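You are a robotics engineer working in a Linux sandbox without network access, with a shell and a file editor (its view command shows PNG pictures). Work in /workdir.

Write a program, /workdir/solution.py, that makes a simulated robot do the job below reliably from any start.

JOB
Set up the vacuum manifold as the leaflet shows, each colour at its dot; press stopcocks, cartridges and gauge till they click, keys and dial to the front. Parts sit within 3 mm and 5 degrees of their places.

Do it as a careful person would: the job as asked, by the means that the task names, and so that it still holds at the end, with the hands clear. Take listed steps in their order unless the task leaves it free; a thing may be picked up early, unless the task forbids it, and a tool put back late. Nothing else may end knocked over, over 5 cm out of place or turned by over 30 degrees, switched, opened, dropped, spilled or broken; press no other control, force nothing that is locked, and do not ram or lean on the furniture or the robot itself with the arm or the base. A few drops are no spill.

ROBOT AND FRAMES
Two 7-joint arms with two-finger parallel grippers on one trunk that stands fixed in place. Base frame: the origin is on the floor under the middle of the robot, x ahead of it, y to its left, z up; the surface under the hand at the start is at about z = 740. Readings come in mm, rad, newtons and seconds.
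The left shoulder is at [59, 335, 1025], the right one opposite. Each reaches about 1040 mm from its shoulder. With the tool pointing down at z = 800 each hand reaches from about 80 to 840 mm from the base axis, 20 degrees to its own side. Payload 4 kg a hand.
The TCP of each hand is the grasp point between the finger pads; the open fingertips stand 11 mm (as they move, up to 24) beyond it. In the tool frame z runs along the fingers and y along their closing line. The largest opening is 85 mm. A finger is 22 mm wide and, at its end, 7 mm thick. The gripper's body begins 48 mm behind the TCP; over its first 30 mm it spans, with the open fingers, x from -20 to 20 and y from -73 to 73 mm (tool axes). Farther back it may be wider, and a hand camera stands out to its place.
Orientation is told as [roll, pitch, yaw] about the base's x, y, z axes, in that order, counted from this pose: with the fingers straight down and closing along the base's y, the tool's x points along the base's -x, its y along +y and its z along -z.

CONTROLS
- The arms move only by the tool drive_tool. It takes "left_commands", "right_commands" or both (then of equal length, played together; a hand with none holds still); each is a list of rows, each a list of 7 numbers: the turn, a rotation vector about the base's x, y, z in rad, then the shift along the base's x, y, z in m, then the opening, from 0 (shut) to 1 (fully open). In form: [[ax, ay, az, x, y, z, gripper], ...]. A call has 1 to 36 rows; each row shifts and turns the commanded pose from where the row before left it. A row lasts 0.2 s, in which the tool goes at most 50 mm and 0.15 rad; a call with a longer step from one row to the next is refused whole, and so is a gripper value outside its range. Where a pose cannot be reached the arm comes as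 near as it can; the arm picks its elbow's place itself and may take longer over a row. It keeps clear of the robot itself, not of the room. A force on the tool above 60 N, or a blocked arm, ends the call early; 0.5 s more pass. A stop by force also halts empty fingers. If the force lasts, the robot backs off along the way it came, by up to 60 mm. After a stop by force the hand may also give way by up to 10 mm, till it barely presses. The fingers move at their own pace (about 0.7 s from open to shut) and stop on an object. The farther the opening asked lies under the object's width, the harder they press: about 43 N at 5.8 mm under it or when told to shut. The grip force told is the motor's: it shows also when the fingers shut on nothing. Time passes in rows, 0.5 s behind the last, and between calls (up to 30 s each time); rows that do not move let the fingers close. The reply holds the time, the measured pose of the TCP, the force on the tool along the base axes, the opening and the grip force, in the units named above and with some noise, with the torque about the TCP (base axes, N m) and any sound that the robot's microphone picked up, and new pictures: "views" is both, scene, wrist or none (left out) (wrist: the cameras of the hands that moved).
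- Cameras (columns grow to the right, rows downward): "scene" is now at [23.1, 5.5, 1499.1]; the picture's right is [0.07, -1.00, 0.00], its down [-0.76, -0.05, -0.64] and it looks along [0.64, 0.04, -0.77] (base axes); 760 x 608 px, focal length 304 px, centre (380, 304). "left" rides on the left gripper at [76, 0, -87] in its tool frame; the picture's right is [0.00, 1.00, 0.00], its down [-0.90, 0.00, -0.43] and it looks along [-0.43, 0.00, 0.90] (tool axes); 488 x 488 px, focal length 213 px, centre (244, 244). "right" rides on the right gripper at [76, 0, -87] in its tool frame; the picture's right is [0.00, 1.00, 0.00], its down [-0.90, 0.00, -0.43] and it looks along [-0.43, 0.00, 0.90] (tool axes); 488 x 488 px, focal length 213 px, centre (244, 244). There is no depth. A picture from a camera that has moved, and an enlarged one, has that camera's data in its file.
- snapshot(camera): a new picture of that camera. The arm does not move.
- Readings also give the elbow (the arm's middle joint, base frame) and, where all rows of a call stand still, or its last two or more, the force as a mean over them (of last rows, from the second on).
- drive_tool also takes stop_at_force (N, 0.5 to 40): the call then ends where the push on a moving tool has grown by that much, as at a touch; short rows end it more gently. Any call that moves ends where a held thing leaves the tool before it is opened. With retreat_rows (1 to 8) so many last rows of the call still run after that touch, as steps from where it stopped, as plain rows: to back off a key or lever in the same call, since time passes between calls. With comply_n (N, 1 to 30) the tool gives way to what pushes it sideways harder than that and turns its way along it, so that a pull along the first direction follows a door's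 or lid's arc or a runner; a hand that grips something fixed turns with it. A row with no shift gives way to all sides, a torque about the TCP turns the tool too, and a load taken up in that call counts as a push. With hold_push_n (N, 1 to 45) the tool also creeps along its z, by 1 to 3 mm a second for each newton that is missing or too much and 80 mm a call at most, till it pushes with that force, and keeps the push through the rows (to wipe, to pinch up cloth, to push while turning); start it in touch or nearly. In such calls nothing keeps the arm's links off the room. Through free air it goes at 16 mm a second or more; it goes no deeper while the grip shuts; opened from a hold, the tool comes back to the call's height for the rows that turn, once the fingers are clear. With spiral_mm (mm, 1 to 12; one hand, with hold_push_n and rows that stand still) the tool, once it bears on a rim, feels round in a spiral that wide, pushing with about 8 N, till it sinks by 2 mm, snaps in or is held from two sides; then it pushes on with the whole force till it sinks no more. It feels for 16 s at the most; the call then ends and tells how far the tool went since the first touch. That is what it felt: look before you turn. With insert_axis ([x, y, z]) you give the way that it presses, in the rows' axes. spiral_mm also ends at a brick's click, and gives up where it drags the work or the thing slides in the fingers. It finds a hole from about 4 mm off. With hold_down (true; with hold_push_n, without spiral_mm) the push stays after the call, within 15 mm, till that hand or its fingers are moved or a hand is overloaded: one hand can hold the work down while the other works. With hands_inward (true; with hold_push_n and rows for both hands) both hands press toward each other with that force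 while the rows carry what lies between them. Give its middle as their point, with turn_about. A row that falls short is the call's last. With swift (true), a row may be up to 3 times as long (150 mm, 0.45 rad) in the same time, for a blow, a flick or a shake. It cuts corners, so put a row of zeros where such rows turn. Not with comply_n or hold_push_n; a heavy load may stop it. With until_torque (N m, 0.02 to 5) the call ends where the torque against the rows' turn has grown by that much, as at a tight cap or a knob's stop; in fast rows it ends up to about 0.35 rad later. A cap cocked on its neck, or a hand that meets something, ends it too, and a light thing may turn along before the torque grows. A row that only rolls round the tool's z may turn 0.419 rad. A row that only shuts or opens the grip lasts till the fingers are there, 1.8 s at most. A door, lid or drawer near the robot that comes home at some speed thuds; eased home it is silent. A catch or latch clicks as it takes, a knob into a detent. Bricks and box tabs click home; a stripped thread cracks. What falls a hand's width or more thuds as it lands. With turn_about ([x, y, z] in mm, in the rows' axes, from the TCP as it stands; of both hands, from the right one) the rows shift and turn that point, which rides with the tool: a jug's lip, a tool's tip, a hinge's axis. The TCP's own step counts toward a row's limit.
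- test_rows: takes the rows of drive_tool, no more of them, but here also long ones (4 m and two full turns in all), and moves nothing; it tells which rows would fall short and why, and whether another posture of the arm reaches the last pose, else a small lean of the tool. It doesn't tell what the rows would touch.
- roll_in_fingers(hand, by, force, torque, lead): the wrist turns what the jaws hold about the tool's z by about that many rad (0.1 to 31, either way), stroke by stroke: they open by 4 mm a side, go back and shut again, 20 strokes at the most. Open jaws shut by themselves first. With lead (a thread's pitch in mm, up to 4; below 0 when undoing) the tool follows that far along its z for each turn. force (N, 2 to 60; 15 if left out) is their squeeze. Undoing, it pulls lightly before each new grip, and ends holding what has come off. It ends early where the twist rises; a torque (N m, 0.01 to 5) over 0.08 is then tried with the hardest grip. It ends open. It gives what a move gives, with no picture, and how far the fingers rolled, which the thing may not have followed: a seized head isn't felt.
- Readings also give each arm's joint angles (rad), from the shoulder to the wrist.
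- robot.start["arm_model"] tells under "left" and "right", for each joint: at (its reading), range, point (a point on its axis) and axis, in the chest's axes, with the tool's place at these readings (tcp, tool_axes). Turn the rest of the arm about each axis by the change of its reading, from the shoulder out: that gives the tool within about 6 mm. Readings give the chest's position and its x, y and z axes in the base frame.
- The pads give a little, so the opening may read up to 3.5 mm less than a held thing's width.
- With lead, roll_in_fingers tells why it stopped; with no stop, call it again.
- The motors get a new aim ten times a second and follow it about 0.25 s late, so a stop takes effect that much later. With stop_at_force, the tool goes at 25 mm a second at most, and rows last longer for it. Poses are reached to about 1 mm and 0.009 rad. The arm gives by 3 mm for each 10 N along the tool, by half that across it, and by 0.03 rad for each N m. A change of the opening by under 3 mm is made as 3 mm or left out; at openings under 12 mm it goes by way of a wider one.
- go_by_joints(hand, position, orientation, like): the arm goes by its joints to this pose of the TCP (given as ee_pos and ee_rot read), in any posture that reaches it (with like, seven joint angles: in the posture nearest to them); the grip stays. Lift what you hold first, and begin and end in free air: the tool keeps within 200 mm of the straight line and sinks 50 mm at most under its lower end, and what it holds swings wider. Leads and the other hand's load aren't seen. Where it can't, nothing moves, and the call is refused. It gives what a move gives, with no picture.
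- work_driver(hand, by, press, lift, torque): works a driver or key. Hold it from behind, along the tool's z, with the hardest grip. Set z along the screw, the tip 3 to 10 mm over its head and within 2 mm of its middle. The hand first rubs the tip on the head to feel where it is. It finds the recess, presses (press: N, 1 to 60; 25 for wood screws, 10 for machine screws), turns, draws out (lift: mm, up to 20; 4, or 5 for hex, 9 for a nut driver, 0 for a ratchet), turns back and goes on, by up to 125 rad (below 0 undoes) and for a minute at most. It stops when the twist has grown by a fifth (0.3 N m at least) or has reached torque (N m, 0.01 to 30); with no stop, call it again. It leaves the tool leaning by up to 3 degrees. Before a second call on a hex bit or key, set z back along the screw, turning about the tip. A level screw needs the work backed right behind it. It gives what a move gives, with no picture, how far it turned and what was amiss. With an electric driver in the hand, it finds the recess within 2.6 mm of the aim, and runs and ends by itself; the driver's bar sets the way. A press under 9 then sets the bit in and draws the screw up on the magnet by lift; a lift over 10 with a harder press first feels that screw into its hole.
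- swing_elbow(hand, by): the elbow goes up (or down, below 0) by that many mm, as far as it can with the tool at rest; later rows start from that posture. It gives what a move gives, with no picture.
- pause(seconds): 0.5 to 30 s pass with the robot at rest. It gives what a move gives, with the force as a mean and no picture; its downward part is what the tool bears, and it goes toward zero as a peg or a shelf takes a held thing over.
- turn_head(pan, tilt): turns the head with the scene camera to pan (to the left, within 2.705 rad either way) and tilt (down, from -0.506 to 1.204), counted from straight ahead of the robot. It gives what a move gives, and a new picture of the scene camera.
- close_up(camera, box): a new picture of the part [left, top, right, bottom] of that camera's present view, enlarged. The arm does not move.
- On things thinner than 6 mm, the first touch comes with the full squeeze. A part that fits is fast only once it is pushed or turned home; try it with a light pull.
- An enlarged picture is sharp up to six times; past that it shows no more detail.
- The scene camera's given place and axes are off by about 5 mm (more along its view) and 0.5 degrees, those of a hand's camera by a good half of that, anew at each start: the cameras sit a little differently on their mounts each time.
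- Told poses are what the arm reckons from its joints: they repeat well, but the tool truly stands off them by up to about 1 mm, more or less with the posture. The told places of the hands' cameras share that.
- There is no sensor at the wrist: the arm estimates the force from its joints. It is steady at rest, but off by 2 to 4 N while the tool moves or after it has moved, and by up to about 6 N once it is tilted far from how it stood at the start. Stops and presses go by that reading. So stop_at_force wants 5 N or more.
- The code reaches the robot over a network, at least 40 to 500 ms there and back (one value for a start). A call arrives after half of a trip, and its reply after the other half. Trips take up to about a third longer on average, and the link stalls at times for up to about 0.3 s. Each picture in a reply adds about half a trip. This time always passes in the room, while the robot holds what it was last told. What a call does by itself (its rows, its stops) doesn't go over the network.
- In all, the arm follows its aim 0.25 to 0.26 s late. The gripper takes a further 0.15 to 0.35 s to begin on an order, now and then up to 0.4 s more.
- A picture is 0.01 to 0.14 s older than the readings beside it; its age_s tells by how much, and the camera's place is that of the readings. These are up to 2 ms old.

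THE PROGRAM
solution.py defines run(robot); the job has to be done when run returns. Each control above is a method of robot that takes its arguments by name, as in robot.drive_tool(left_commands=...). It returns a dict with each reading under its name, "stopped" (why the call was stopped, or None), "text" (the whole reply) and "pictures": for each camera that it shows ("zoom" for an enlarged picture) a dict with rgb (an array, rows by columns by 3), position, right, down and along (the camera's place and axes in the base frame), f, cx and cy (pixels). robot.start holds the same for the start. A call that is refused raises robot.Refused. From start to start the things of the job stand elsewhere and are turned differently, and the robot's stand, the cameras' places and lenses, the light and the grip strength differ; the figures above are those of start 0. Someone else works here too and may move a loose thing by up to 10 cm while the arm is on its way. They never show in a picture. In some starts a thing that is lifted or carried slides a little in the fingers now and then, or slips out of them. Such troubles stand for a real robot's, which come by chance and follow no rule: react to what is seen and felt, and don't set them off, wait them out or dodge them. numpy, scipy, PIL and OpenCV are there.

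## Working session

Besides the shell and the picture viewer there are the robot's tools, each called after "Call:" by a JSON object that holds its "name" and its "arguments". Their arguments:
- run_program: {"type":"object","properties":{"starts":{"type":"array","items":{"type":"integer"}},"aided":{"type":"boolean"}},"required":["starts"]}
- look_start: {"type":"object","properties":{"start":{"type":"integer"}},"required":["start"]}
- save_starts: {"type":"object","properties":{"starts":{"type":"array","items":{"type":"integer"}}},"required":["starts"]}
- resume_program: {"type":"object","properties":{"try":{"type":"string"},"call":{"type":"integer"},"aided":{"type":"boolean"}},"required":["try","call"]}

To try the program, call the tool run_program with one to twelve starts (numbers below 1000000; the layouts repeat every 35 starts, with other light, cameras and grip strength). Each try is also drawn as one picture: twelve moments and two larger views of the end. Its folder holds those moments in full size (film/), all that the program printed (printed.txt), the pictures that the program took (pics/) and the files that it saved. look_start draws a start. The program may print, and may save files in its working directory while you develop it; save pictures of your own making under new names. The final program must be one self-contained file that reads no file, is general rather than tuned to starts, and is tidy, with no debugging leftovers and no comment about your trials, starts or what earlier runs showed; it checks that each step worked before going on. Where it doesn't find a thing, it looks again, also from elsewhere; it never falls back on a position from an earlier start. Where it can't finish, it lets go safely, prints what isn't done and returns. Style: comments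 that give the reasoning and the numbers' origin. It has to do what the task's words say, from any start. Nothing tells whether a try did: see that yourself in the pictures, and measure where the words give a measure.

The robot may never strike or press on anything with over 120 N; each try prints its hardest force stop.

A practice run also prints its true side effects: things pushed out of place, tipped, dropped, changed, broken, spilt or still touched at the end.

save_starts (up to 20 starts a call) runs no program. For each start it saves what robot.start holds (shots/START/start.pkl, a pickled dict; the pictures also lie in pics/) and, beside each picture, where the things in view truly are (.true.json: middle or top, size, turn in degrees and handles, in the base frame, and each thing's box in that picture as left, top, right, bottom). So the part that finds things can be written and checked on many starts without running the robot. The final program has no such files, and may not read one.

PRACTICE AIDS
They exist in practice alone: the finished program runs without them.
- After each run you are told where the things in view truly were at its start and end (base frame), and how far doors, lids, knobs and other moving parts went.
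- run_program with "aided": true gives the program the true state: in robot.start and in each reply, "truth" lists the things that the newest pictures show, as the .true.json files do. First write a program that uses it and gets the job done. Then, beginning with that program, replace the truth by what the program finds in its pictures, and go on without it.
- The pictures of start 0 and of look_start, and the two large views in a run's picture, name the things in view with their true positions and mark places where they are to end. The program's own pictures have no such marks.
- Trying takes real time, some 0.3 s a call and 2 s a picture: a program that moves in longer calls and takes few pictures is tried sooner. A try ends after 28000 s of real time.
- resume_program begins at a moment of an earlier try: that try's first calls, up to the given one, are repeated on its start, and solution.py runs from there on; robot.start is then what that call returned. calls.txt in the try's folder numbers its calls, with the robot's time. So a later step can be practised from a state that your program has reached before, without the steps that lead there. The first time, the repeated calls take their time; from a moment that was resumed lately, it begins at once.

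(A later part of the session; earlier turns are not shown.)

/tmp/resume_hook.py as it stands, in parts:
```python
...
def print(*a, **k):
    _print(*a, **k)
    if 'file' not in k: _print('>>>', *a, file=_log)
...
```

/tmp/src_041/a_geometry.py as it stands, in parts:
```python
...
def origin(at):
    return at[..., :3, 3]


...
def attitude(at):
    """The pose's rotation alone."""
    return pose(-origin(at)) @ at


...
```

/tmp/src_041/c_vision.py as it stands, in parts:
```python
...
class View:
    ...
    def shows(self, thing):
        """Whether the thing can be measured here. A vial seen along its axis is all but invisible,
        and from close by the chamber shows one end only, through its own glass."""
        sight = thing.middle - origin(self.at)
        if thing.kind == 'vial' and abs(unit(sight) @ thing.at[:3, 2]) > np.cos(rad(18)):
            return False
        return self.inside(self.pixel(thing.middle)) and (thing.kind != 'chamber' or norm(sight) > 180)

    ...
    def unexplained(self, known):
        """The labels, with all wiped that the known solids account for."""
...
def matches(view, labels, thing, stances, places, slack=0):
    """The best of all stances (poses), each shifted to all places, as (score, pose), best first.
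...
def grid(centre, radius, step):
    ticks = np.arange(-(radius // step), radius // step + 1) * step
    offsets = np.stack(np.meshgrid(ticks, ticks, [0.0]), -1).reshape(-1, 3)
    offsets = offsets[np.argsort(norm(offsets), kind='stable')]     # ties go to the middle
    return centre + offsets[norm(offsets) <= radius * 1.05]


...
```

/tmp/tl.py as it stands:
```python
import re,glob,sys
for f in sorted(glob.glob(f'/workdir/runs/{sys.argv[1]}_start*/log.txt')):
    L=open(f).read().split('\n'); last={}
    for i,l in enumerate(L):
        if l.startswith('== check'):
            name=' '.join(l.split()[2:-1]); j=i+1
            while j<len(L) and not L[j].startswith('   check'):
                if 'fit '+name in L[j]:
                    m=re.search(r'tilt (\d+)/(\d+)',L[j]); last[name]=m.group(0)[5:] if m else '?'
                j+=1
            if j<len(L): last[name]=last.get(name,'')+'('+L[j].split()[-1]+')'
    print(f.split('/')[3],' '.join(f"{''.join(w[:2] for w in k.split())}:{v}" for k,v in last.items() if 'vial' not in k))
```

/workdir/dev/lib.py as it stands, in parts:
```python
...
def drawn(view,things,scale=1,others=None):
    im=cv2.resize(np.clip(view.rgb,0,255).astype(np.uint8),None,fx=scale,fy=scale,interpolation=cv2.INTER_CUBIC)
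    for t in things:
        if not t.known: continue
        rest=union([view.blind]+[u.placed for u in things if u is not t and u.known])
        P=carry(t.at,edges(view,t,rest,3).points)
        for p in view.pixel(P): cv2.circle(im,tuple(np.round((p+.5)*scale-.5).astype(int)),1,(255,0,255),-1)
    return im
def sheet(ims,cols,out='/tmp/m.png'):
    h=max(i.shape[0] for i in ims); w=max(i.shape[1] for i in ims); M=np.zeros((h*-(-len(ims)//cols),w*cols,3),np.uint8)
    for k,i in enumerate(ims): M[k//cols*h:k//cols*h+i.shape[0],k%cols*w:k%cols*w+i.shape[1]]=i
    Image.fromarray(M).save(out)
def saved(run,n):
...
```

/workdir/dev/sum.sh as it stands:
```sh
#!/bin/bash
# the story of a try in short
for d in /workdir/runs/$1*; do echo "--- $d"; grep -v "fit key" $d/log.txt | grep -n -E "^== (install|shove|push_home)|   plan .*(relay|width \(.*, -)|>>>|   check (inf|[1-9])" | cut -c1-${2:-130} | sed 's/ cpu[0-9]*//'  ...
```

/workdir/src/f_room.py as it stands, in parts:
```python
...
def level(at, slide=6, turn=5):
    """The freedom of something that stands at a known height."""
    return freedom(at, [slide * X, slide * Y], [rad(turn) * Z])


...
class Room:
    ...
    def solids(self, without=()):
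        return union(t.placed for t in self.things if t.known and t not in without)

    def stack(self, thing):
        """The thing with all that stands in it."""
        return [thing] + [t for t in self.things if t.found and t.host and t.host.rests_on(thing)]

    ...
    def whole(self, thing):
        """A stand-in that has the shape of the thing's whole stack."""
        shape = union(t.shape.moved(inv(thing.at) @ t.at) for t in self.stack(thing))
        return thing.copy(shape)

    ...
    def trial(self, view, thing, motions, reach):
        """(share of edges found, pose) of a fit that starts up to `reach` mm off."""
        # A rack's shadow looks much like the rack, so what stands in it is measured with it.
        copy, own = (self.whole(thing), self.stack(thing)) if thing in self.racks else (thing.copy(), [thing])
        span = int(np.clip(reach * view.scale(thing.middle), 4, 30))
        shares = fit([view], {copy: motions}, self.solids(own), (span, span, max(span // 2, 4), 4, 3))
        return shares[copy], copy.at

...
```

Call:
{"name": "run_program", "arguments": {"starts": [5,6,0,1,11,12], "aided": true}}

```text
start 5: the program ran to its end; ended at 1273 s after 678 calls; force stops 0; side effects: none; picture: runs/042_start5/film.png
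truly, at the start (base frame, mm): manifold base middle [515.0, 92.0, 759.0], turned -105.0 degrees; red catch vial middle [729.0, 136.0, 766.0], turned -17.0 degrees; yellow catch vial middle [545.0, 437.0, 766.0], turned 88.0 degrees; green catch vial middle [797.0, 17.0, 766.0], turned 82.0 degrees; blue catch vial middle [664.0, 395.0, 766.0], turned -162.0 degrees; black catch vial middle [737.0, 200.0, 766.0], turned -24.0 degrees; glass chamber middle [547.0, 313.0, 775.0], turned -170.0 degrees; manifold top plate middle [728.0, 345.0, 754.0], turned -91.0 degrees; red luer stopcock middle [507.0, -202.0, 765.0], turned -68.0 degrees; red silica cartridge middle [678.0, -315.0, 780.0], turned -100.0 degrees; yellow luer stopcock middle [538.0, -280.0, 765.0], turned -68.0 degrees; yellow silica cartridge middle [692.0, -232.0, 780.0], turned -100.0 degrees; green luer stopcock middle [492.0, -163.0, 765.0], turned -68.0 degrees; green silica cartridge middle [699.0, -191.0, 780.0], turned -100.0 degrees; blue luer stopcock middle [554.0, -319.0, 765.0], turned -68.0 degrees; blue silica cartridge middle [706.0, -150.0, 780.0], turned -100.0 degrees
truly, at the end (base frame, mm): manifold base middle [515.0, 92.0, 759.0], turned -105.0 degrees; glass chamber middle [517.0, 102.0, 789.0], turned 75.0 degrees; manifold top plate middle [517.0, 102.0, 833.0], turned -104.0 degrees; red luer stopcock middle [534.0, 189.0, 854.0], turned -104.0 degrees; red silica cartridge middle [539.0, 189.0, 894.0], turned -135.0 degrees; yellow luer stopcock middle [526.0, 156.0, 854.0], turned -105.0 degrees; yellow silica cartridge middle [531.0, 155.0, 894.0], turned -135.0 degrees; green luer stopcock middle [517.0, 123.0, 854.0], turned -105.0 degrees; green silica cartridge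 middle [522.0, 122.0, 894.0], turned -105.0 degrees; blue luer stopcock middle [509.0, 90.0, 854.0], turned -108.0 degrees; blue silica cartridge middle [514.0, 89.0, 894.0], turned -136.0 degrees; black luer stopcock middle [500.0, 57.0, 854.0], turned -105.0 degrees; black silica cartridge middle [505.0, 56.0, 894.0], turned -102.0 degrees; vacuum gauge middle [495.0, 15.0, 871.0], turned -104.0 degrees; stopcock block middle [533.0, -254.0, 748.0], turned -68.0 degrees; cartridge block middle [692.0, -233.0, 748.0], turned -100.0 degrees
the manifold is set up

start 6: the program ran to its end; ended at 1244 s after 694 calls; force stops 0; side effects: none; picture: runs/042_start6/film.png
truly, at the start (base frame, mm): manifold base middle [612.0, 131.0, 759.0], turned -87.0 degrees; red catch vial middle [515.0, 73.0, 766.0], turned 63.0 degrees; yellow catch vial middle [626.0, 346.0, 766.0], turned -140.0 degrees; green catch vial middle [771.0, -66.0, 766.0], turned -16.0 degrees; blue catch vial middle [730.0, 211.0, 766.0], turned 135.0 degrees; black catch vial middle [729.0, 70.0, 766.0], turned 159.0 degrees; glass chamber middle [478.0, 483.0, 775.0], turned -77.0 degrees; manifold top plate middle [686.0, 519.0, 754.0], turned 44.0 degrees; red luer stopcock middle [487.0, -130.0, 765.0], turned -76.0 degrees; red silica cartridge middle [715.0, -268.0, 780.0], turned -86.0 degrees; yellow luer stopcock middle [508.0, -211.0, 765.0], turned -76.0 degrees; yellow silica cartridge middle [708.0, -184.0, 780.0], turned -86.0 degrees; green luer stopcock middle [476.0, -89.0, 765.0], turned -76.0 degrees; green silica cartridge middle [705.0, -142.0, 780.0], turned -86.0 degrees; blue luer stopcock middle [518.0, -252.0, 765.0], turned -76.0 degrees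; blue silica cartridge middle [702.0, -101.0, 780.0], turned -86.0 degrees
truly, at the end (base frame, mm): manifold base middle [612.0, 131.0, 759.0], turned -87.0 degrees; glass chamber middle [612.0, 142.0, 789.0], turned 93.0 degrees; manifold top plate middle [612.0, 142.0, 833.0], turned -88.0 degrees; red luer stopcock middle [603.0, 230.0, 854.0], turned -86.0 degrees; red silica cartridge middle [608.0, 230.0, 894.0], turned -91.0 degrees; yellow luer stopcock middle [604.0, 196.0, 854.0], turned -88.0 degrees; yellow silica cartridge middle [609.0, 196.0, 894.0], turned -162.0 degrees; green luer stopcock middle [606.0, 162.0, 854.0], turned -88.0 degrees; green silica cartridge middle [611.0, 162.0, 895.0], turned -83.0 degrees; blue luer stopcock middle [607.0, 128.0, 854.0], turned -87.0 degrees; blue silica cartridge middle [612.0, 128.0, 894.0], turned -88.0 degrees; black luer stopcock middle [609.0, 94.0, 854.0], turned -88.0 degrees; black silica cartridge middle [614.0, 94.0, 894.0], turned 76.0 degrees; vacuum gauge middle [615.0, 52.0, 871.0], turned -87.0 degrees; stopcock block middle [506.0, -185.0, 748.0], turned -75.0 degrees; cartridge block middle [708.0, -184.0, 748.0], turned -85.0 degrees
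the red cartridge is not where it was
the manifold is set up

start 0: the program ran to its end; ended at 1273 s after 729 calls; force stops 0; side effects: none; picture: runs/042_start0/film.png
truly, at the start (base frame, mm): manifold base middle [551.0, 89.0, 759.0], turned -172.0 degrees; red catch vial middle [768.0, -178.0, 766.0], turned -8.0 degrees; yellow catch vial middle [843.0, 216.0, 766.0], turned -2.0 degrees; green catch vial middle [815.0, -82.0, 766.0], turned -72.0 degrees; blue catch vial middle [746.0, 172.0, 766.0], turned -84.0 degrees; black catch vial middle [768.0, 107.0, 766.0], turned 121.0 degrees; glass chamber middle [534.0, 310.0, 775.0], turned -118.0 degrees; manifold top plate middle [776.0, 379.0, 754.0], turned 77.0 degrees; red luer stopcock middle [602.0, -95.0, 765.0], turned -95.0 degrees; red silica cartridge middle [697.0, -345.0, 780.0], turned -94.0 degrees; yellow luer stopcock middle [595.0, -179.0, 765.0], turned -95.0 degrees; yellow silica cartridge middle [702.0, -261.0, 780.0], turned -94.0 degrees; green luer stopcock middle [606.0, -54.0, 765.0], turned -95.0 degrees; green silica cartridge middle [705.0, -219.0, 780.0], turned -94.0 degrees; blue luer stopcock middle [592.0, -221.0, 765.0], turned -95.0 degrees; blue silica cartridge middle [707.0, -177.0, 780.0], turned -94.0 degrees
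truly, at the end (base frame, mm): manifold base middle [551.0, 89.0, 759.0], turned -172.0 degrees; red catch vial middle [648.0, 103.0, 787.0], turned 16.0 degrees; yellow catch vial middle [615.0, 98.0, 787.0], turned 95.0 degrees; green catch vial middle [581.0, 93.0, 787.0], turned -65.0 degrees; blue catch vial middle [547.0, 89.0, 787.0], turned -62.0 degrees; black catch vial middle [514.0, 83.0, 787.0], turned -43.0 degrees; glass chamber middle [560.0, 90.0, 789.0], turned -172.0 degrees; manifold top plate middle [560.0, 91.0, 833.0], turned -172.0 degrees; red luer stopcock middle [646.0, 108.0, 854.0], turned -171.0 degrees; red silica cartridge middle [647.0, 103.0, 894.0], turned -81.0 degrees; yellow luer stopcock middle [613.0, 104.0, 854.0], turned -171.0 degrees; yellow silica cartridge middle [613.0, 98.0, 894.0], turned -35.0 degrees; green luer stopcock middle [579.0, 99.0, 854.0], turned -172.0 degrees; green silica cartridge middle [580.0, 93.0, 894.0], turned 158.0 degrees; blue luer stopcock middle [545.0, 94.0, 854.0], turned -172.0 degrees; blue silica cartridge middle [546.0, 89.0, 894.0], turned -36.0 degrees
the manifold is set up

start 1: the program ran to its end; ended at 1179 s after 635 calls; force stops 0; side effects: none; picture: runs/042_start1/film.png
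truly, at the start (base frame, mm): manifold base middle [438.0, 102.0, 759.0], turned 2.0 degrees; red catch vial middle [709.0, 159.0, 766.0], turned -130.0 degrees; yellow catch vial middle [755.0, 98.0, 766.0], turned -12.0 degrees; green catch vial middle [580.0, 246.0, 766.0], turned -110.0 degrees; blue catch vial middle [562.0, -40.0, 766.0], turned 173.0 degrees; black catch vial middle [624.0, 112.0, 766.0], turned 109.0 degrees; glass chamber middle [529.0, 348.0, 775.0], turned -170.0 degrees; manifold top plate middle [528.0, 532.0, 754.0], turned -159.0 degrees; red luer stopcock middle [458.0, -134.0, 765.0], turned -112.0 degrees; red silica cartridge middle [649.0, -266.0, 780.0], turned -92.0 degrees; yellow luer stopcock middle [427.0, -212.0, 765.0], turned -112.0 degrees; yellow silica cartridge middle [653.0, -182.0, 780.0], turned -92.0 degrees; green luer stopcock middle [474.0, -95.0, 765.0], turned -112.0 degrees; green silica cartridge middle [655.0, -140.0, 780.0], turned -92.0 degrees; blue luer stopcock middle [411.0, -251.0, 765.0], turned -112.0 degrees; blue silica cartridge middle [656.0, -98.0, 780.0], turned -92.0 degrees
truly, at the end (base frame, mm): manifold base middle [438.0, 102.0, 759.0], turned 2.0 degrees; glass chamber middle [428.0, 102.0, 789.0], turned -178.0 degrees; manifold top plate middle [427.0, 102.0, 833.0], turned 2.0 degrees; red luer stopcock middle [339.0, 94.0, 854.0], turned 1.0 degrees; red silica cartridge middle [339.0, 99.0, 894.0], turned -74.0 degrees; yellow luer stopcock middle [373.0, 95.0, 854.0], turned 1.0 degrees; yellow silica cartridge middle [373.0, 100.0, 894.0], turned -27.0 degrees; green luer stopcock middle [407.0, 96.0, 854.0], turned 2.0 degrees; green silica cartridge middle [407.0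, 101.0, 894.0], turned -170.0 degrees; blue luer stopcock middle [441.0, 97.0, 854.0], turned 1.0 degrees; blue silica cartridge middle [441.0, 103.0, 894.0], turned -45.0 degrees; black luer stopcock middle [475.0, 98.0, 854.0], turned 1.0 degrees; black silica cartridge middle [475.0, 103.0, 894.0], turned -177.0 degrees; vacuum gauge middle [517.0, 105.0, 871.0], turned 3.0 degrees; stopcock block middle [441.0, -189.0, 748.0], turned -112.0 degrees; cartridge block middle [653.0, -182.0, 748.0], turned -92.0 degrees
the manifold is set up

start 11: the program ran to its end; ended at 1162 s after 649 calls; force stops 0; side effects: none; picture: runs/042_start11/film.png
truly, at the start (base frame, mm): manifold base middle [548.0, 179.0, 759.0], turned -90.0 degrees; red catch vial middle [782.0, 18.0, 766.0], turned 173.0 degrees; yellow catch vial middle [672.0, 162.0, 766.0], turned 40.0 degrees; green catch vial middle [721.0, 219.0, 766.0], turned -110.0 degrees; blue catch vial middle [750.0, 59.0, 766.0], turned 116.0 degrees; black catch vial middle [421.0, 51.0, 766.0], turned 170.0 degrees; glass chamber middle [499.0, 465.0, 775.0], turned 111.0 degrees; manifold top plate middle [721.0, 445.0, 754.0], turned 94.0 degrees; red luer stopcock middle [444.0, -62.0, 765.0], turned -98.0 degrees; red silica cartridge middle [621.0, -246.0, 780.0], turned -82.0 degrees; yellow luer stopcock middle [432.0, -145.0, 765.0], turned -98.0 degrees; yellow silica cartridge middle [609.0, -163.0, 780.0], turned -82.0 degrees; green luer stopcock middle [450.0, -20.0, 765.0], turned -98.0 degrees; green silica cartridge middle [603.0, -121.0, 780.0], turned -82.0 degrees; blue luer stopcock middle [426.0, -187.0, 765.0], turned -98.0 degrees; blue silica cartridge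 middle [597.0, -79.0, 780.0], turned -82.0 degrees
truly, at the end (base frame, mm): manifold base middle [548.0, 179.0, 759.0], turned -90.0 degrees; glass chamber middle [548.0, 189.0, 789.0], turned 90.0 degrees; manifold top plate middle [549.0, 190.0, 833.0], turned -90.0 degrees; red luer stopcock middle [544.0, 277.0, 854.0], turned -88.0 degrees; red silica cartridge middle [549.0, 278.0, 894.0], turned -119.0 degrees; yellow luer stopcock middle [544.0, 244.0, 854.0], turned -90.0 degrees; yellow silica cartridge middle [549.0, 243.0, 894.0], turned -46.0 degrees; green luer stopcock middle [544.0, 210.0, 854.0], turned -91.0 degrees; green silica cartridge middle [549.0, 209.0, 894.0], turned -76.0 degrees; blue luer stopcock middle [544.0, 176.0, 854.0], turned -90.0 degrees; blue silica cartridge middle [549.0, 176.0, 894.0], turned -60.0 degrees; black luer stopcock middle [544.0, 142.0, 854.0], turned -90.0 degrees; black silica cartridge middle [549.0, 142.0, 894.0], turned -15.0 degrees; vacuum gauge middle [549.0, 100.0, 871.0], turned -90.0 degrees; stopcock block middle [441.0, -120.0, 748.0], turned -98.0 degrees; cartridge block middle [609.0, -163.0, 748.0], turned -82.0 degrees
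the manifold is set up

start 12: the program ran to its end; ended at 1100 s after 630 calls; force stops 0; side effects: none; picture: runs/042_start12/film.png
truly, at the start (base frame, mm): manifold base middle [516.0, 101.0, 759.0], turned 171.0 degrees; red catch vial middle [589.0, 225.0, 766.0], turned 103.0 degrees; yellow catch vial middle [498.0, 257.0, 766.0], turned 52.0 degrees; green catch vial middle [762.0, -26.0, 766.0], turned 165.0 degrees; blue catch vial middle [453.0, 240.0, 766.0], turned -56.0 degrees; black catch vial middle [715.0, 297.0, 766.0], turned 98.0 degrees; glass chamber middle [445.0, 404.0, 775.0], turned -108.0 degrees; manifold top plate middle [588.0, 501.0, 754.0], turned 98.0 degrees; red luer stopcock middle [532.0, -101.0, 765.0], turned -95.0 degrees; red silica cartridge middle [666.0, -198.0, 780.0], turned -75.0 degrees; yellow luer stopcock middle [525.0, -184.0, 765.0], turned -95.0 degrees; yellow silica cartridge middle [644.0, -116.0, 780.0], turned -75.0 degrees; green luer stopcock middle [536.0, -59.0, 765.0], turned -95.0 degrees; green silica cartridge middle [634.0, -76.0, 780.0], turned -75.0 degrees; blue luer stopcock middle [522.0, -226.0, 765.0], turned -95.0 degrees; blue silica cartridge middle [623.0, -35.0, 780.0], turned -75.0 degrees
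truly, at the end (base frame, mm): manifold base middle [516.0, 101.0, 759.0], turned 171.0 degrees; glass chamber middle [526.0, 100.0, 789.0], turned 171.0 degrees; manifold top plate middle [526.0, 100.0, 833.0], turned 171.0 degrees; red luer stopcock middle [614.0, 92.0, 854.0], turned 171.0 degrees; red silica cartridge middle [666.0, -198.0, 780.0], turned -75.0 degrees; yellow luer stopcock middle [580.0, 97.0, 854.0], turned 171.0 degrees; yellow silica cartridge middle [644.0, -116.0, 780.0], turned -75.0 degrees; green luer stopcock middle [547.0, 102.0, 854.0], turned 171.0 degrees; green silica cartridge middle [634.0, -76.0, 780.0], turned -75.0 degrees; blue luer stopcock middle [513.0, 108.0, 854.0], turned 171.0 degrees; blue silica cartridge middle [623.0, -35.0, 780.0], turned -75.0 degrees; black luer stopcock middle [480.0, 113.0, 854.0], turned 172.0 degrees; black silica cartridge middle [655.0, -157.0, 780.0], turned -75.0 degrees; vacuum gauge middle [437.0, 114.0, 871.0], turned 170.0 degrees; stopcock block middle [533.0, -159.0, 748.0], turned -95.0 degrees; cartridge block middle [644.0, -116.0, 748.0], turned -75.0 degrees
moved: rack
moved: rack
moved: rack
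moved: rack
moved: rack
moved: rack
moved: rack
moved: rack
moved: rack
moved: rack
moved: rack
moved: rack
moved: rack
moved: rack
gave up on the red cartridge
not done: red cartridge, yellow cartridge, green cartridge, blue cartridge, black cartridge
```

```bash
cd /workdir; for s in 5 6 0 1 11 12; do dev/sum.sh 042_start$s; done; python3 /tmp/tl.py '042' ; n=$(grep -n "moved: rack" runs/042_start12*/log.txt | head -1 | cut -d: -f1); sed -n "$((n-12)),$((n+45))p" runs/042_start12*/log.txt | cut -c1-190
```

```text
--- /workdir/runs/042_start5
 1 474:== install red stopcock
 1 477:   plan right cost 5.1 width (13.6, 21) spot (0, 0, 25.8) lean 0 relay [ 514. -202.  748.] tilt 0
 1 485:   plan right cost 7.8 width (13.6, 21) spot (0, 0, 25.8) lean 0 relay [ 514. -202.  748.] tilt 0
 1 498:   plan right cost 6.8 width (13.6, 21) spot (0, 0, 25.8) lean 0 relay [ 514. -202.  748.] tilt 0
 1 836:== install blue stopcock
 2 839:   plan right cost 8.3 width (13.6, 21) spot (0, 0, 25.8) lean 0 relay [ 496. -164.  748.] tilt 0
 1 861:   plan right cost 6.1 width (13.6, 21) spot (0, 0, 25.8) lean 0 relay [ 496. -164.  748.] tilt 0
 1 1047:== install black cartridge
 1 1144:   check 1.13
 1 1145:== push_home black cartridge
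 1 1255:== install green cartridge
 1 1330:== push_home green cartridge
 1 1361:== install yellow cartridge
 1 1438:== push_home yellow cartridge
 1 1466:== install red cartridge
 1 1551:>>> the manifold is set up
--- /workdir/runs/042_start6
 1 640:== install yellow stopcock
 2 643:   plan right cost 7.1 width (13.6, 21) spot (0, 0, 25.8) lean 0 relay [482. -87. 748.] tilt 0
 1 664:   plan right cost 6.5 width (13.6, 21) spot (0, 0, 25.8) lean 0 relay [ 492. -128.  748.] tilt 0
 1 818:== install blue stopcock
 1 821:   plan right cost 8.3 width (13.6, 21) spot (0, 0, 25.8) lean 0 relay [481. -87. 748.] tilt 0
 1 831:   plan right cost 8.3 width (13.6, 21) spot (0, 0, 25.8) lean 0 relay [ 491. -128.  748.] tilt 0
 1 846:   plan right cost 6.1 width (13.6, 21) spot (0, 0, 25.8) lean 0 relay [ 491. -128.  748.] tilt 0
 1 1005:== install black cartridge
 1 1093:== push_home black cartridge
 1 1130:== install blue cartridge
 1 1209:== push_home blue cartridge
 1 1385:== install red cartridge
 1 1401:>>> the red cartridge is not where it was
 1 1478:== push_home red cartridge
 1 1522:>>> the manifold is set up
--- /workdir/runs/042_start0
 1 765:== install blue stopcock
 2 768:   plan right cost 8.3 width (13.6, 21) spot (0, 0, 25.8) lean 0 relay [611. -56. 748.] tilt 0
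 1 788:   plan right cost 6.1 width (13.6, 21) spot (0, 0, 25.8) lean 0 relay [611. -56. 748.] tilt 0
 1 954:== install red cartridge
 1 1041:== push_home red cartridge
 1 1077:== install yellow cartridge
 1 1080:   plan right cost 4.5 width (20.8, 28) spot (0, 0, 45) lean 0 relay [ 695. -348.  748.] tilt 0
 1 1090:   plan right cost 4.6 width (20.8, 28) spot (0, 0, 45) lean 0 relay [ 695. -348.  748.] tilt 0
 1 1104:   plan right cost 4.4 width (20.8, 28) spot (0, 0, 45) lean 0 relay [ 695. -348.  748.] tilt 0
 1 1227:== push_home yellow cartridge
 1 1341:== install blue cartridge
 1 1423:== push_home blue cartridge
 1 1454:== install black cartridge
 1 1529:== push_home black cartridge
 1 1573:>>> the manifold is set up
--- /workdir/runs/042_start1
 1 756:== install blue stopcock
 1 759:   plan right cost 8.5 width (13.6, 21) spot (0, 0, 25.8) lean 8 relay [ 463. -136.  748.] tilt 0
 1 767:   plan right cost 8.5 width (13.6, 21) spot (0, 0, 25.8) lean 8 relay [479. -97. 748.] tilt 0
 1 779:   plan right cost 6.0 width (13.6, 21) spot (0, 0, 25.8) lean 8 relay [ 463. -136.  748.] tilt 0
 1 1114:== install yellow cartridge
 1 1194:== push_home yellow cartridge
 1 1295:== install green cartridge
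 1 1368:== push_home green cartridge
 1 1410:>>> the manifold is set up
--- /workdir/runs/042_start11
 1 768:== install blue stopcock
 1 771:   plan right cost 9.3 width (13.6, 21) spot (0, 0, 25.8) lean 8 relay [ 436. -147.  748.] tilt 0
 1 781:   plan right cost 8.8 width (13.6, 21) spot (0, 0, 25.8) lean 8 relay [ 436. -147.  748.] tilt 0
 1 793:   plan right cost 6.1 width (13.6, 21) spot (0, 0, 25.8) lean 7 relay [448. -64. 748.] tilt 0
 1 892:== push_home blue stopcock
 1 986:== install black cartridge
 1 1070:== push_home black cartridge
 1 1173:== install green cartridge
 1 1249:== push_home green cartridge
 1 1281:== install yellow cartridge
 1 1347:== push_home yellow cartridge
 1 1375:== install red cartridge
 1 1451:>>> the manifold is set up
--- /workdir/runs/042_start12
 1 682:== install black stopcock
 1 757:== push_home black stopcock
 1 788:== install blue stopcock
 1 791:   plan right cost 8.2 width (13.6, 21) spot (0, 0, 25.8) lean 0 relay [540. -62. 748.] tilt 0
 1 803:   plan right cost 8.2 width (13.6, 21) spot (0, 0, 25.8) lean 0 relay [ 532. -145.  748.] tilt 0
 1 816:   plan right cost 6.0 width (13.6, 21) spot (0, 0, 25.8) lean 0 relay [ 536. -104.  748.] tilt 0
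 1 979:== install red cartridge
14 990:>>> moved: rack
 1 1272:>>> gave up on the red cartridge
 1 1278:>>> not done: red cartridge, yellow cartridge, green cartridge, blue cartridge, black cartridge
--- /workdir/runs/042_start11
 1 768:== install blue stopcock
 1 771:   plan right cost 9.3 width (13.6, 21) spot (0, 0, 25.8) lean 8 relay [ 436. -147.  748.] tilt 0
 1 781:   plan right cost 8.8 width (13.6, 21) spot (0, 0, 25.8) lean 8 relay [ 436. -147.  748.] tilt 0
 1 793:   plan right cost 6.1 width (13.6, 21) spot (0, 0, 25.8) lean 7 relay [448. -64. 748.] tilt 0
 1 892:== push_home blue stopcock
 1 986:== install black cartridge
 1 1070:== push_home black cartridge
 1 1173:== install green cartridge
 1 1249:== push_home green cartridge
 1 1281:== install yellow cartridge
 1 1347:== push_home yellow cartridge
 1 1375:== install red cartridge
 1 1451:>>> the manifold is set up
--- /workdir/runs/042_start12
 1 682:== install black stopcock
 1 757:== push_home black stopcock
 1 788:== install blue stopcock
 1 791:   plan right cost 8.2 width (13.6, 21) spot (0, 0, 25.8) lean 0 relay [540. -62. 748.] tilt 0
 1 803:   plan right cost 8.2 width (13.6, 21) spot (0, 0, 25.8) lean 0 relay [ 532. -145.  748.] tilt 0
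 1 816:   plan right cost 6.0 width (13.6, 21) spot (0, 0, 25.8) lean 0 relay [ 536. -104.  748.] tilt 0
 1 979:== install red cartridge
14 990:>>> moved: rack
 1 1272:>>> gave up on the red cartridge
 1 1278:>>> not done: red cartridge, yellow cartridge, green cartridge, blue cartridge, black cartridge
042_start0 ch:0/0(0.22) pl:0/0(0.32) rest:1/0(0.14) grst:1/0(0.13) yest:1/0(0.15) blst:?(0.37) blst:1/0(0.15) ga:?(0.16) reca:2/0(0.18) yeca:3/0(0.29) grca:5/1(0.25) blca:5/0(0.21) blca:?(0.17)
042_start1 ch:1/0(0.23) pl:1/0(0.25) rest:0/0(0.19) grst:0/0(0.18) yest:0/0(0.26) blst:?(0.24) blst:1/0(0.16) ga:?(0.33) reca:3/0(0.24) blca:?(0.5) yeca:1/0(0.21) blca:2/1(0.17) grca:5/0(0.27)
042_start11 ch:1/0(0.27) pl:2/0(0.68) rest:1/0(0.45) grst:1/0(0.17) yest:1/0(0.14) blst:?(0.2) blst:1/0(0.22) ga:?(0.05) blca:?(0.22) blca:8/0(0.22) grca:5/0(0.15) yeca:3/0(0.12) reca:5/2(0.31)
042_start12 ch:0/0(0.15) pl:0/0(0.34) rest:1/0(0.24) grst:1/0(0.42) yest:1/0(0.15) blst:?(0.33) blst:1/0(0.09) ga:?(0.18)
042_start5 ch:1/0(0.3) pl:1/0(0.49) rest:1/0(0.28) grst:1/0(0.15) yest:1/0(0.23) blst:?(0.31) blst:1/0(0.64) ga:?(0.31) blca:?(0.28) blca:2/2(0.37) grca:4/0(0.15) yeca:1/0(0.15) reca:2/2(0.41)
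042_start6 ch:0/0(0.1) pl:1/0(0.4) rest:1/0(0.23) grst:1/0(0.19) yest:1/0(0.26) blst:?(0.12) blst:1/0(0.22) ga:?(0.23) blca:?(0.26) blca:2/0(0.2) grca:8/0(0.28) yeca:1/0(0.24) reca:1/0(0.19)
   check 0.18
== install red cartridge cpu101
== pick red cartridge cpu101
== plan red cartridge cpu101
   plan right cost 1.0 width (15, 27) spot (0, 0, 15) lean 30 direct
429 t817 r drive 8 [ 63.5 -33.8 -10.9] at [451.4, 28.9, 919.9] F [1.3, -0.1, -0.3] w 26.7 0.0
430 t819 r drive 6 [ 63.1 -45.1 -10.9] at [514.1, -16.1, 909.5] F [0.9, 1.1, 0.6] w 26.7 0.1
431 t821 r drive 6 [ 60.7 -57.8 -10.9] at [575.2, -73.6, 898.8] F [3.5, 0.8, -1.3] w 26.7 0.1
432 t823 r drive 5 [ 47.  -58.9  -9. ] at [621.7, -133.1, 889.3] F [2.2, 2.1, -0.4] w 26.7 0.0
433 t825 r drive 5 [ 41.5 -69.2  -9. ] at [663.4, -201.4, 879.8] F [1.0, 1.6, -1.4] w 26.7 0.1
434 t826 r drive 2 [ 0. -0.  0.] at [663.2, -201.7, 880.0] F [1.4, 1.3, -0.7] w 26.7 0.0
435 snapshot {'camera': 'right'}
>>> moved: rack
== survey cpu101
436 t829 r drive 7 [-72.9 -32.8  35.3] at [590.2, -234.1, 915.8] F [3.3, 0.9, -0.1] w 26.7 0.1
437 t831 r drive 5 [-71.8 -37.4  35.3] at [517.6, -271.9, 951.3] F [2.8, 1.0, -0.5] w 26.7 0.0
438 t832 r drive 5 [-70.6 -41.   35.3] at [448.1, -312.6, 987.1] F [3.2, 1.5, -0.3] w 26.7 0.0
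439 t834 r drive 4 [-27.9 -17.1  14.1] at [419.8, -330.4, 1001.3] F [2.4, 3.3, -0.8] w 26.7 0.0
440 close_up {'camera': 'scene', 'box': [95, 170, 285, 322]}
441 close_up {'camera': 'scene', 'box': [285, 170, 475, 322]}
442 close_up {'camera': 'scene', 'box': [475, 170, 665, 322]}
443 close_up {'camera': 'scene', 'box': [95, 322, 285, 474]}
444 close_up {'camera': 'scene', 'box': [285, 322, 475, 474]}
445 close_up {'camera': 'scene', 'box': [475, 322, 665, 474]}
   search rack 22484 1.00 [ 530.5 -161.5  740. ]
   fit rack q0.79 d [-0.2  0.2  0. ] [ 0.  0. -1.] at [ 530.3 -161.3  740. ] -95.5 
== pick red cartridge cpu104
== plan red cartridge cpu104
   plan right cost 1.0 width (15, 27) spot (0, 0, 15) lean 30 direct
446 t841 r drive 7 [ 70.2  42.5 -35.8] at [490.3, -288.4, 964.3] F [1.9, 0.4, -1.2] w 26.7 0.0
447 t843 r drive 6 [ 85.9  46.8 -43. ] at [575.8, -240.5, 922.0] F [0.8, 0.1, -1.8] w 26.7 0.1
448 t845 r drive 6 [ 87.6  40.3 -43. ] at [663.6, -201.0, 878.8] F [0.1, 1.5, 0.0] w 26.7 0.0
449 t846 r drive 2 [ 0. -0.  0.] at [663.2, -201.0, 878.8] F [0.8, 1.6, -0.7] w 26.7 0.0
450 snapshot {'camera': 'right'}
>>> moved: rack
== survey cpu104
451 t849 r drive 7 [-72.9 -33.   35.7] at [589.7, -233.9, 914.7] F [2.8, 2.2, -0.5] w 26.7 0.1
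452 t851 r drive 5 [-71.8 -37.6  35.7] at [518.4, -271.3, 949.7] F [3.2, 0.1, -1.9] w 26.7 0.1
453 t853 r drive 5 [-70.6 -41.2  35.7] at [447.5, -312.1, 984.6] F [2.4, -0.8, -1.1] w 26.7 0.0
454 t854 r drive 4 [-27.9 -17.2  14.3] at [419.8, -329.7, 999.4] F [3.3, 0.0, 0.3] w 26.7 0.0
455 close_up {'camera': 'scene', 'box': [95, 170, 285, 322]}
456 close_up {'camera': 'scene', 'box': [285, 170, 475, 322]}
457 close_up {'camera': 'scene', 'box': [475, 170, 665, 322]}
458 close_up {'camera': 'scene', 'box': [95, 322, 285, 474]}
459 close_up {'camera': 'scene', 'box': [285, 322, 475, 474]}
460 close_up {'camera': 'scene', 'box': [475, 322, 665, 474]}
   search rack 22484 1.00 [ 530.5 -161.5  740. ]
   fit rack q0.83 d [-0.2  0.   0. ] [ 0.  0. -1.] at [ 530.3 -161.5  740. ] -95.5 
== pick red cartridge cpu107
== plan red cartridge cpu107
   plan right cost 1.0 width (15, 27) spot (0, 0, 15) lean 30 direct
461 t862 r drive 7 [ 70.2  42.3 -35.3] at [490.2, -287.3, 963.6] F [1.7, 0.7, -1.0] w 26.7 0.0
462 t864 r drive 6 [ 85.9  46.5 -42.3] at [576.5, -240.7, 920.7] F [1.1, 1.8, 0.0] w 26.7 0.0
463 t866 r drive 6 [ 87.6  40.  -42.3] at [664.2, -200.4, 878.2] F [1.5, 1.1, -0.4] w 26.7 0.2
464 t867 r drive 2 [ 0. -0.  0.] at [663.8, -200.4, 878.5] F [1.5, 0.7, -0.1] w 26.7 0.1
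465 snapshot {'camera': 'right'}
>>> moved: rack
== survey cpu107
```

```bash
cd /workdir; cat > /tmp/k1.py <<'E'
import sys; sys.path.insert(0,'/workdir/dev'); from lib import *
v,room=saved('042_start12',435)
print(v.camera.gain)
for t in room.things:
    if t.found and not t.host and v.shows(t):
        labels=v.unexplained(room.solids(room.stack(t)))
        print(t.name, matches(v,labels,room.whole(t),[attitude(t.at)],grid(origin(t.at),6,1.5))[0][0], room.trial(v,t,level(t.at),5)[0])
sheet([drawn(v,room.things),LAB[v.labels].astype(np.uint8)],2)
E
python3 /tmp/k1.py;  n=$(grep -n "not where it was" runs/042_start6*/log.txt | head -1 | cut -d: -f1); sed -n "$((n-12)),$((n+12))p" runs/042_start6*/log.txt | cut -c1-190
```

```text
[1.07 1.03 0.94]
base 0.09071428690637862 0.9148815835984448
leaflet 0.2642857142857143 0.717391304347826
rack -0.2714285714285714 0.7775047048635468
rack 0.3578571455819266 0.7064406378763753
635 t1151 l drive 20 [ 156.8 -463.3  -73.4] at [667.5, -267.1, 880.4] F [1.2, -2.5, -1.2] w 27.6 0.0 q [0.688, 1.087, 0.162, 0.885, -0.948, 0.684, -1.957]
636 snapshot {'camera': 'left'}
   fit red cartridge q0.76 d [1.5 0.1 0. ] [ 0.  0. -0.] at [ 718.1 -267.6  748.5] -85.6 | err [ 3.1  0.4 -0.5] yaw 0 tilt 0/0
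   search red cartridge 121 0.60 [ 718.6 -267.8  748.5]
   fit red cartridge q0.76 d [-0.5  0.1  0. ] [ 0.  0. -0.] at [ 718.1 -267.6  748.5] -85.6 | err [ 3.1  0.4 -0.5] yaw 0 tilt 0/0
== plan red cartridge cpu114
   plan left cost 4.1 width (15, 27) spot (0, 0, 15) lean 53 direct
637 t1153 l drive 6 [ 45.   15.5 -34.3] at [712.4, -252.4, 844.9] F [1.1, -0.9, -1.5] w 27.6 0.0
638 close_up {'camera': 'left', 'box': [154, 121, 316, 283]}
   fit red cartridge q0.34 d [-0.5 -2.2  0. ] [ 0.   0.  -1.6] at [ 717.6 -269.8  748.5] -87.2 | err [ 2.6 -1.8 -0.5] yaw 0 tilt 0/0
   search red cartridge 29 0.59 [ 717.1 -269.6  748.5]
   fit red cartridge q0.35 d [ 0.5 -0.2  0. ] [0.  0.  0.5] at [ 717.6 -269.8  748.5] -85.1 | err [ 2.6 -1.8 -0.5] yaw 0 tilt 0/0
>>> the red cartridge is not where it was
== pick red cartridge cpu115
== plan red cartridge cpu115
   plan left cost 4.1 width (15, 27) spot (0, 0, 15) lean 53 direct
639 t1156 l drive 6 [ 5.7 34.8 34.6] at [717.7, -217.2, 880.2] F [1.0, -3.1, -1.0] w 27.6 0.0
640 snapshot {'camera': 'left'}
   fit red cartridge q0.84 d [-1.3 -1.1  0. ] [0. 0. 0.] at [ 716.8 -268.7  748.5] -85.5 | err [ 1.8 -0.7 -0.5] yaw 0 tilt 0/0
== plan red cartridge cpu115
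   plan left cost 4.1 width (15, 27) spot (0, 0, 15) lean 45 direct
641 t1158 l drive 6 [ -5.9 -37.3 -32.6] at [712.0, -254.9, 847.4] F [3.1, -2.2, -0.8] w 27.6 0.0
642 close_up {'camera': 'left', 'box': [155, 127, 317, 289]}
   fit red cartridge q0.55 d [ 0.4 -0.4  0. ] [0.  0.  3.2] at [ 717.2 -269.1  748.5] -82.3 | err [ 2.2 -1.1 -0.5] yaw 0 tilt 0/0
   search red cartridge 29 0.75 [ 716.8 -268.7  748.5]
```

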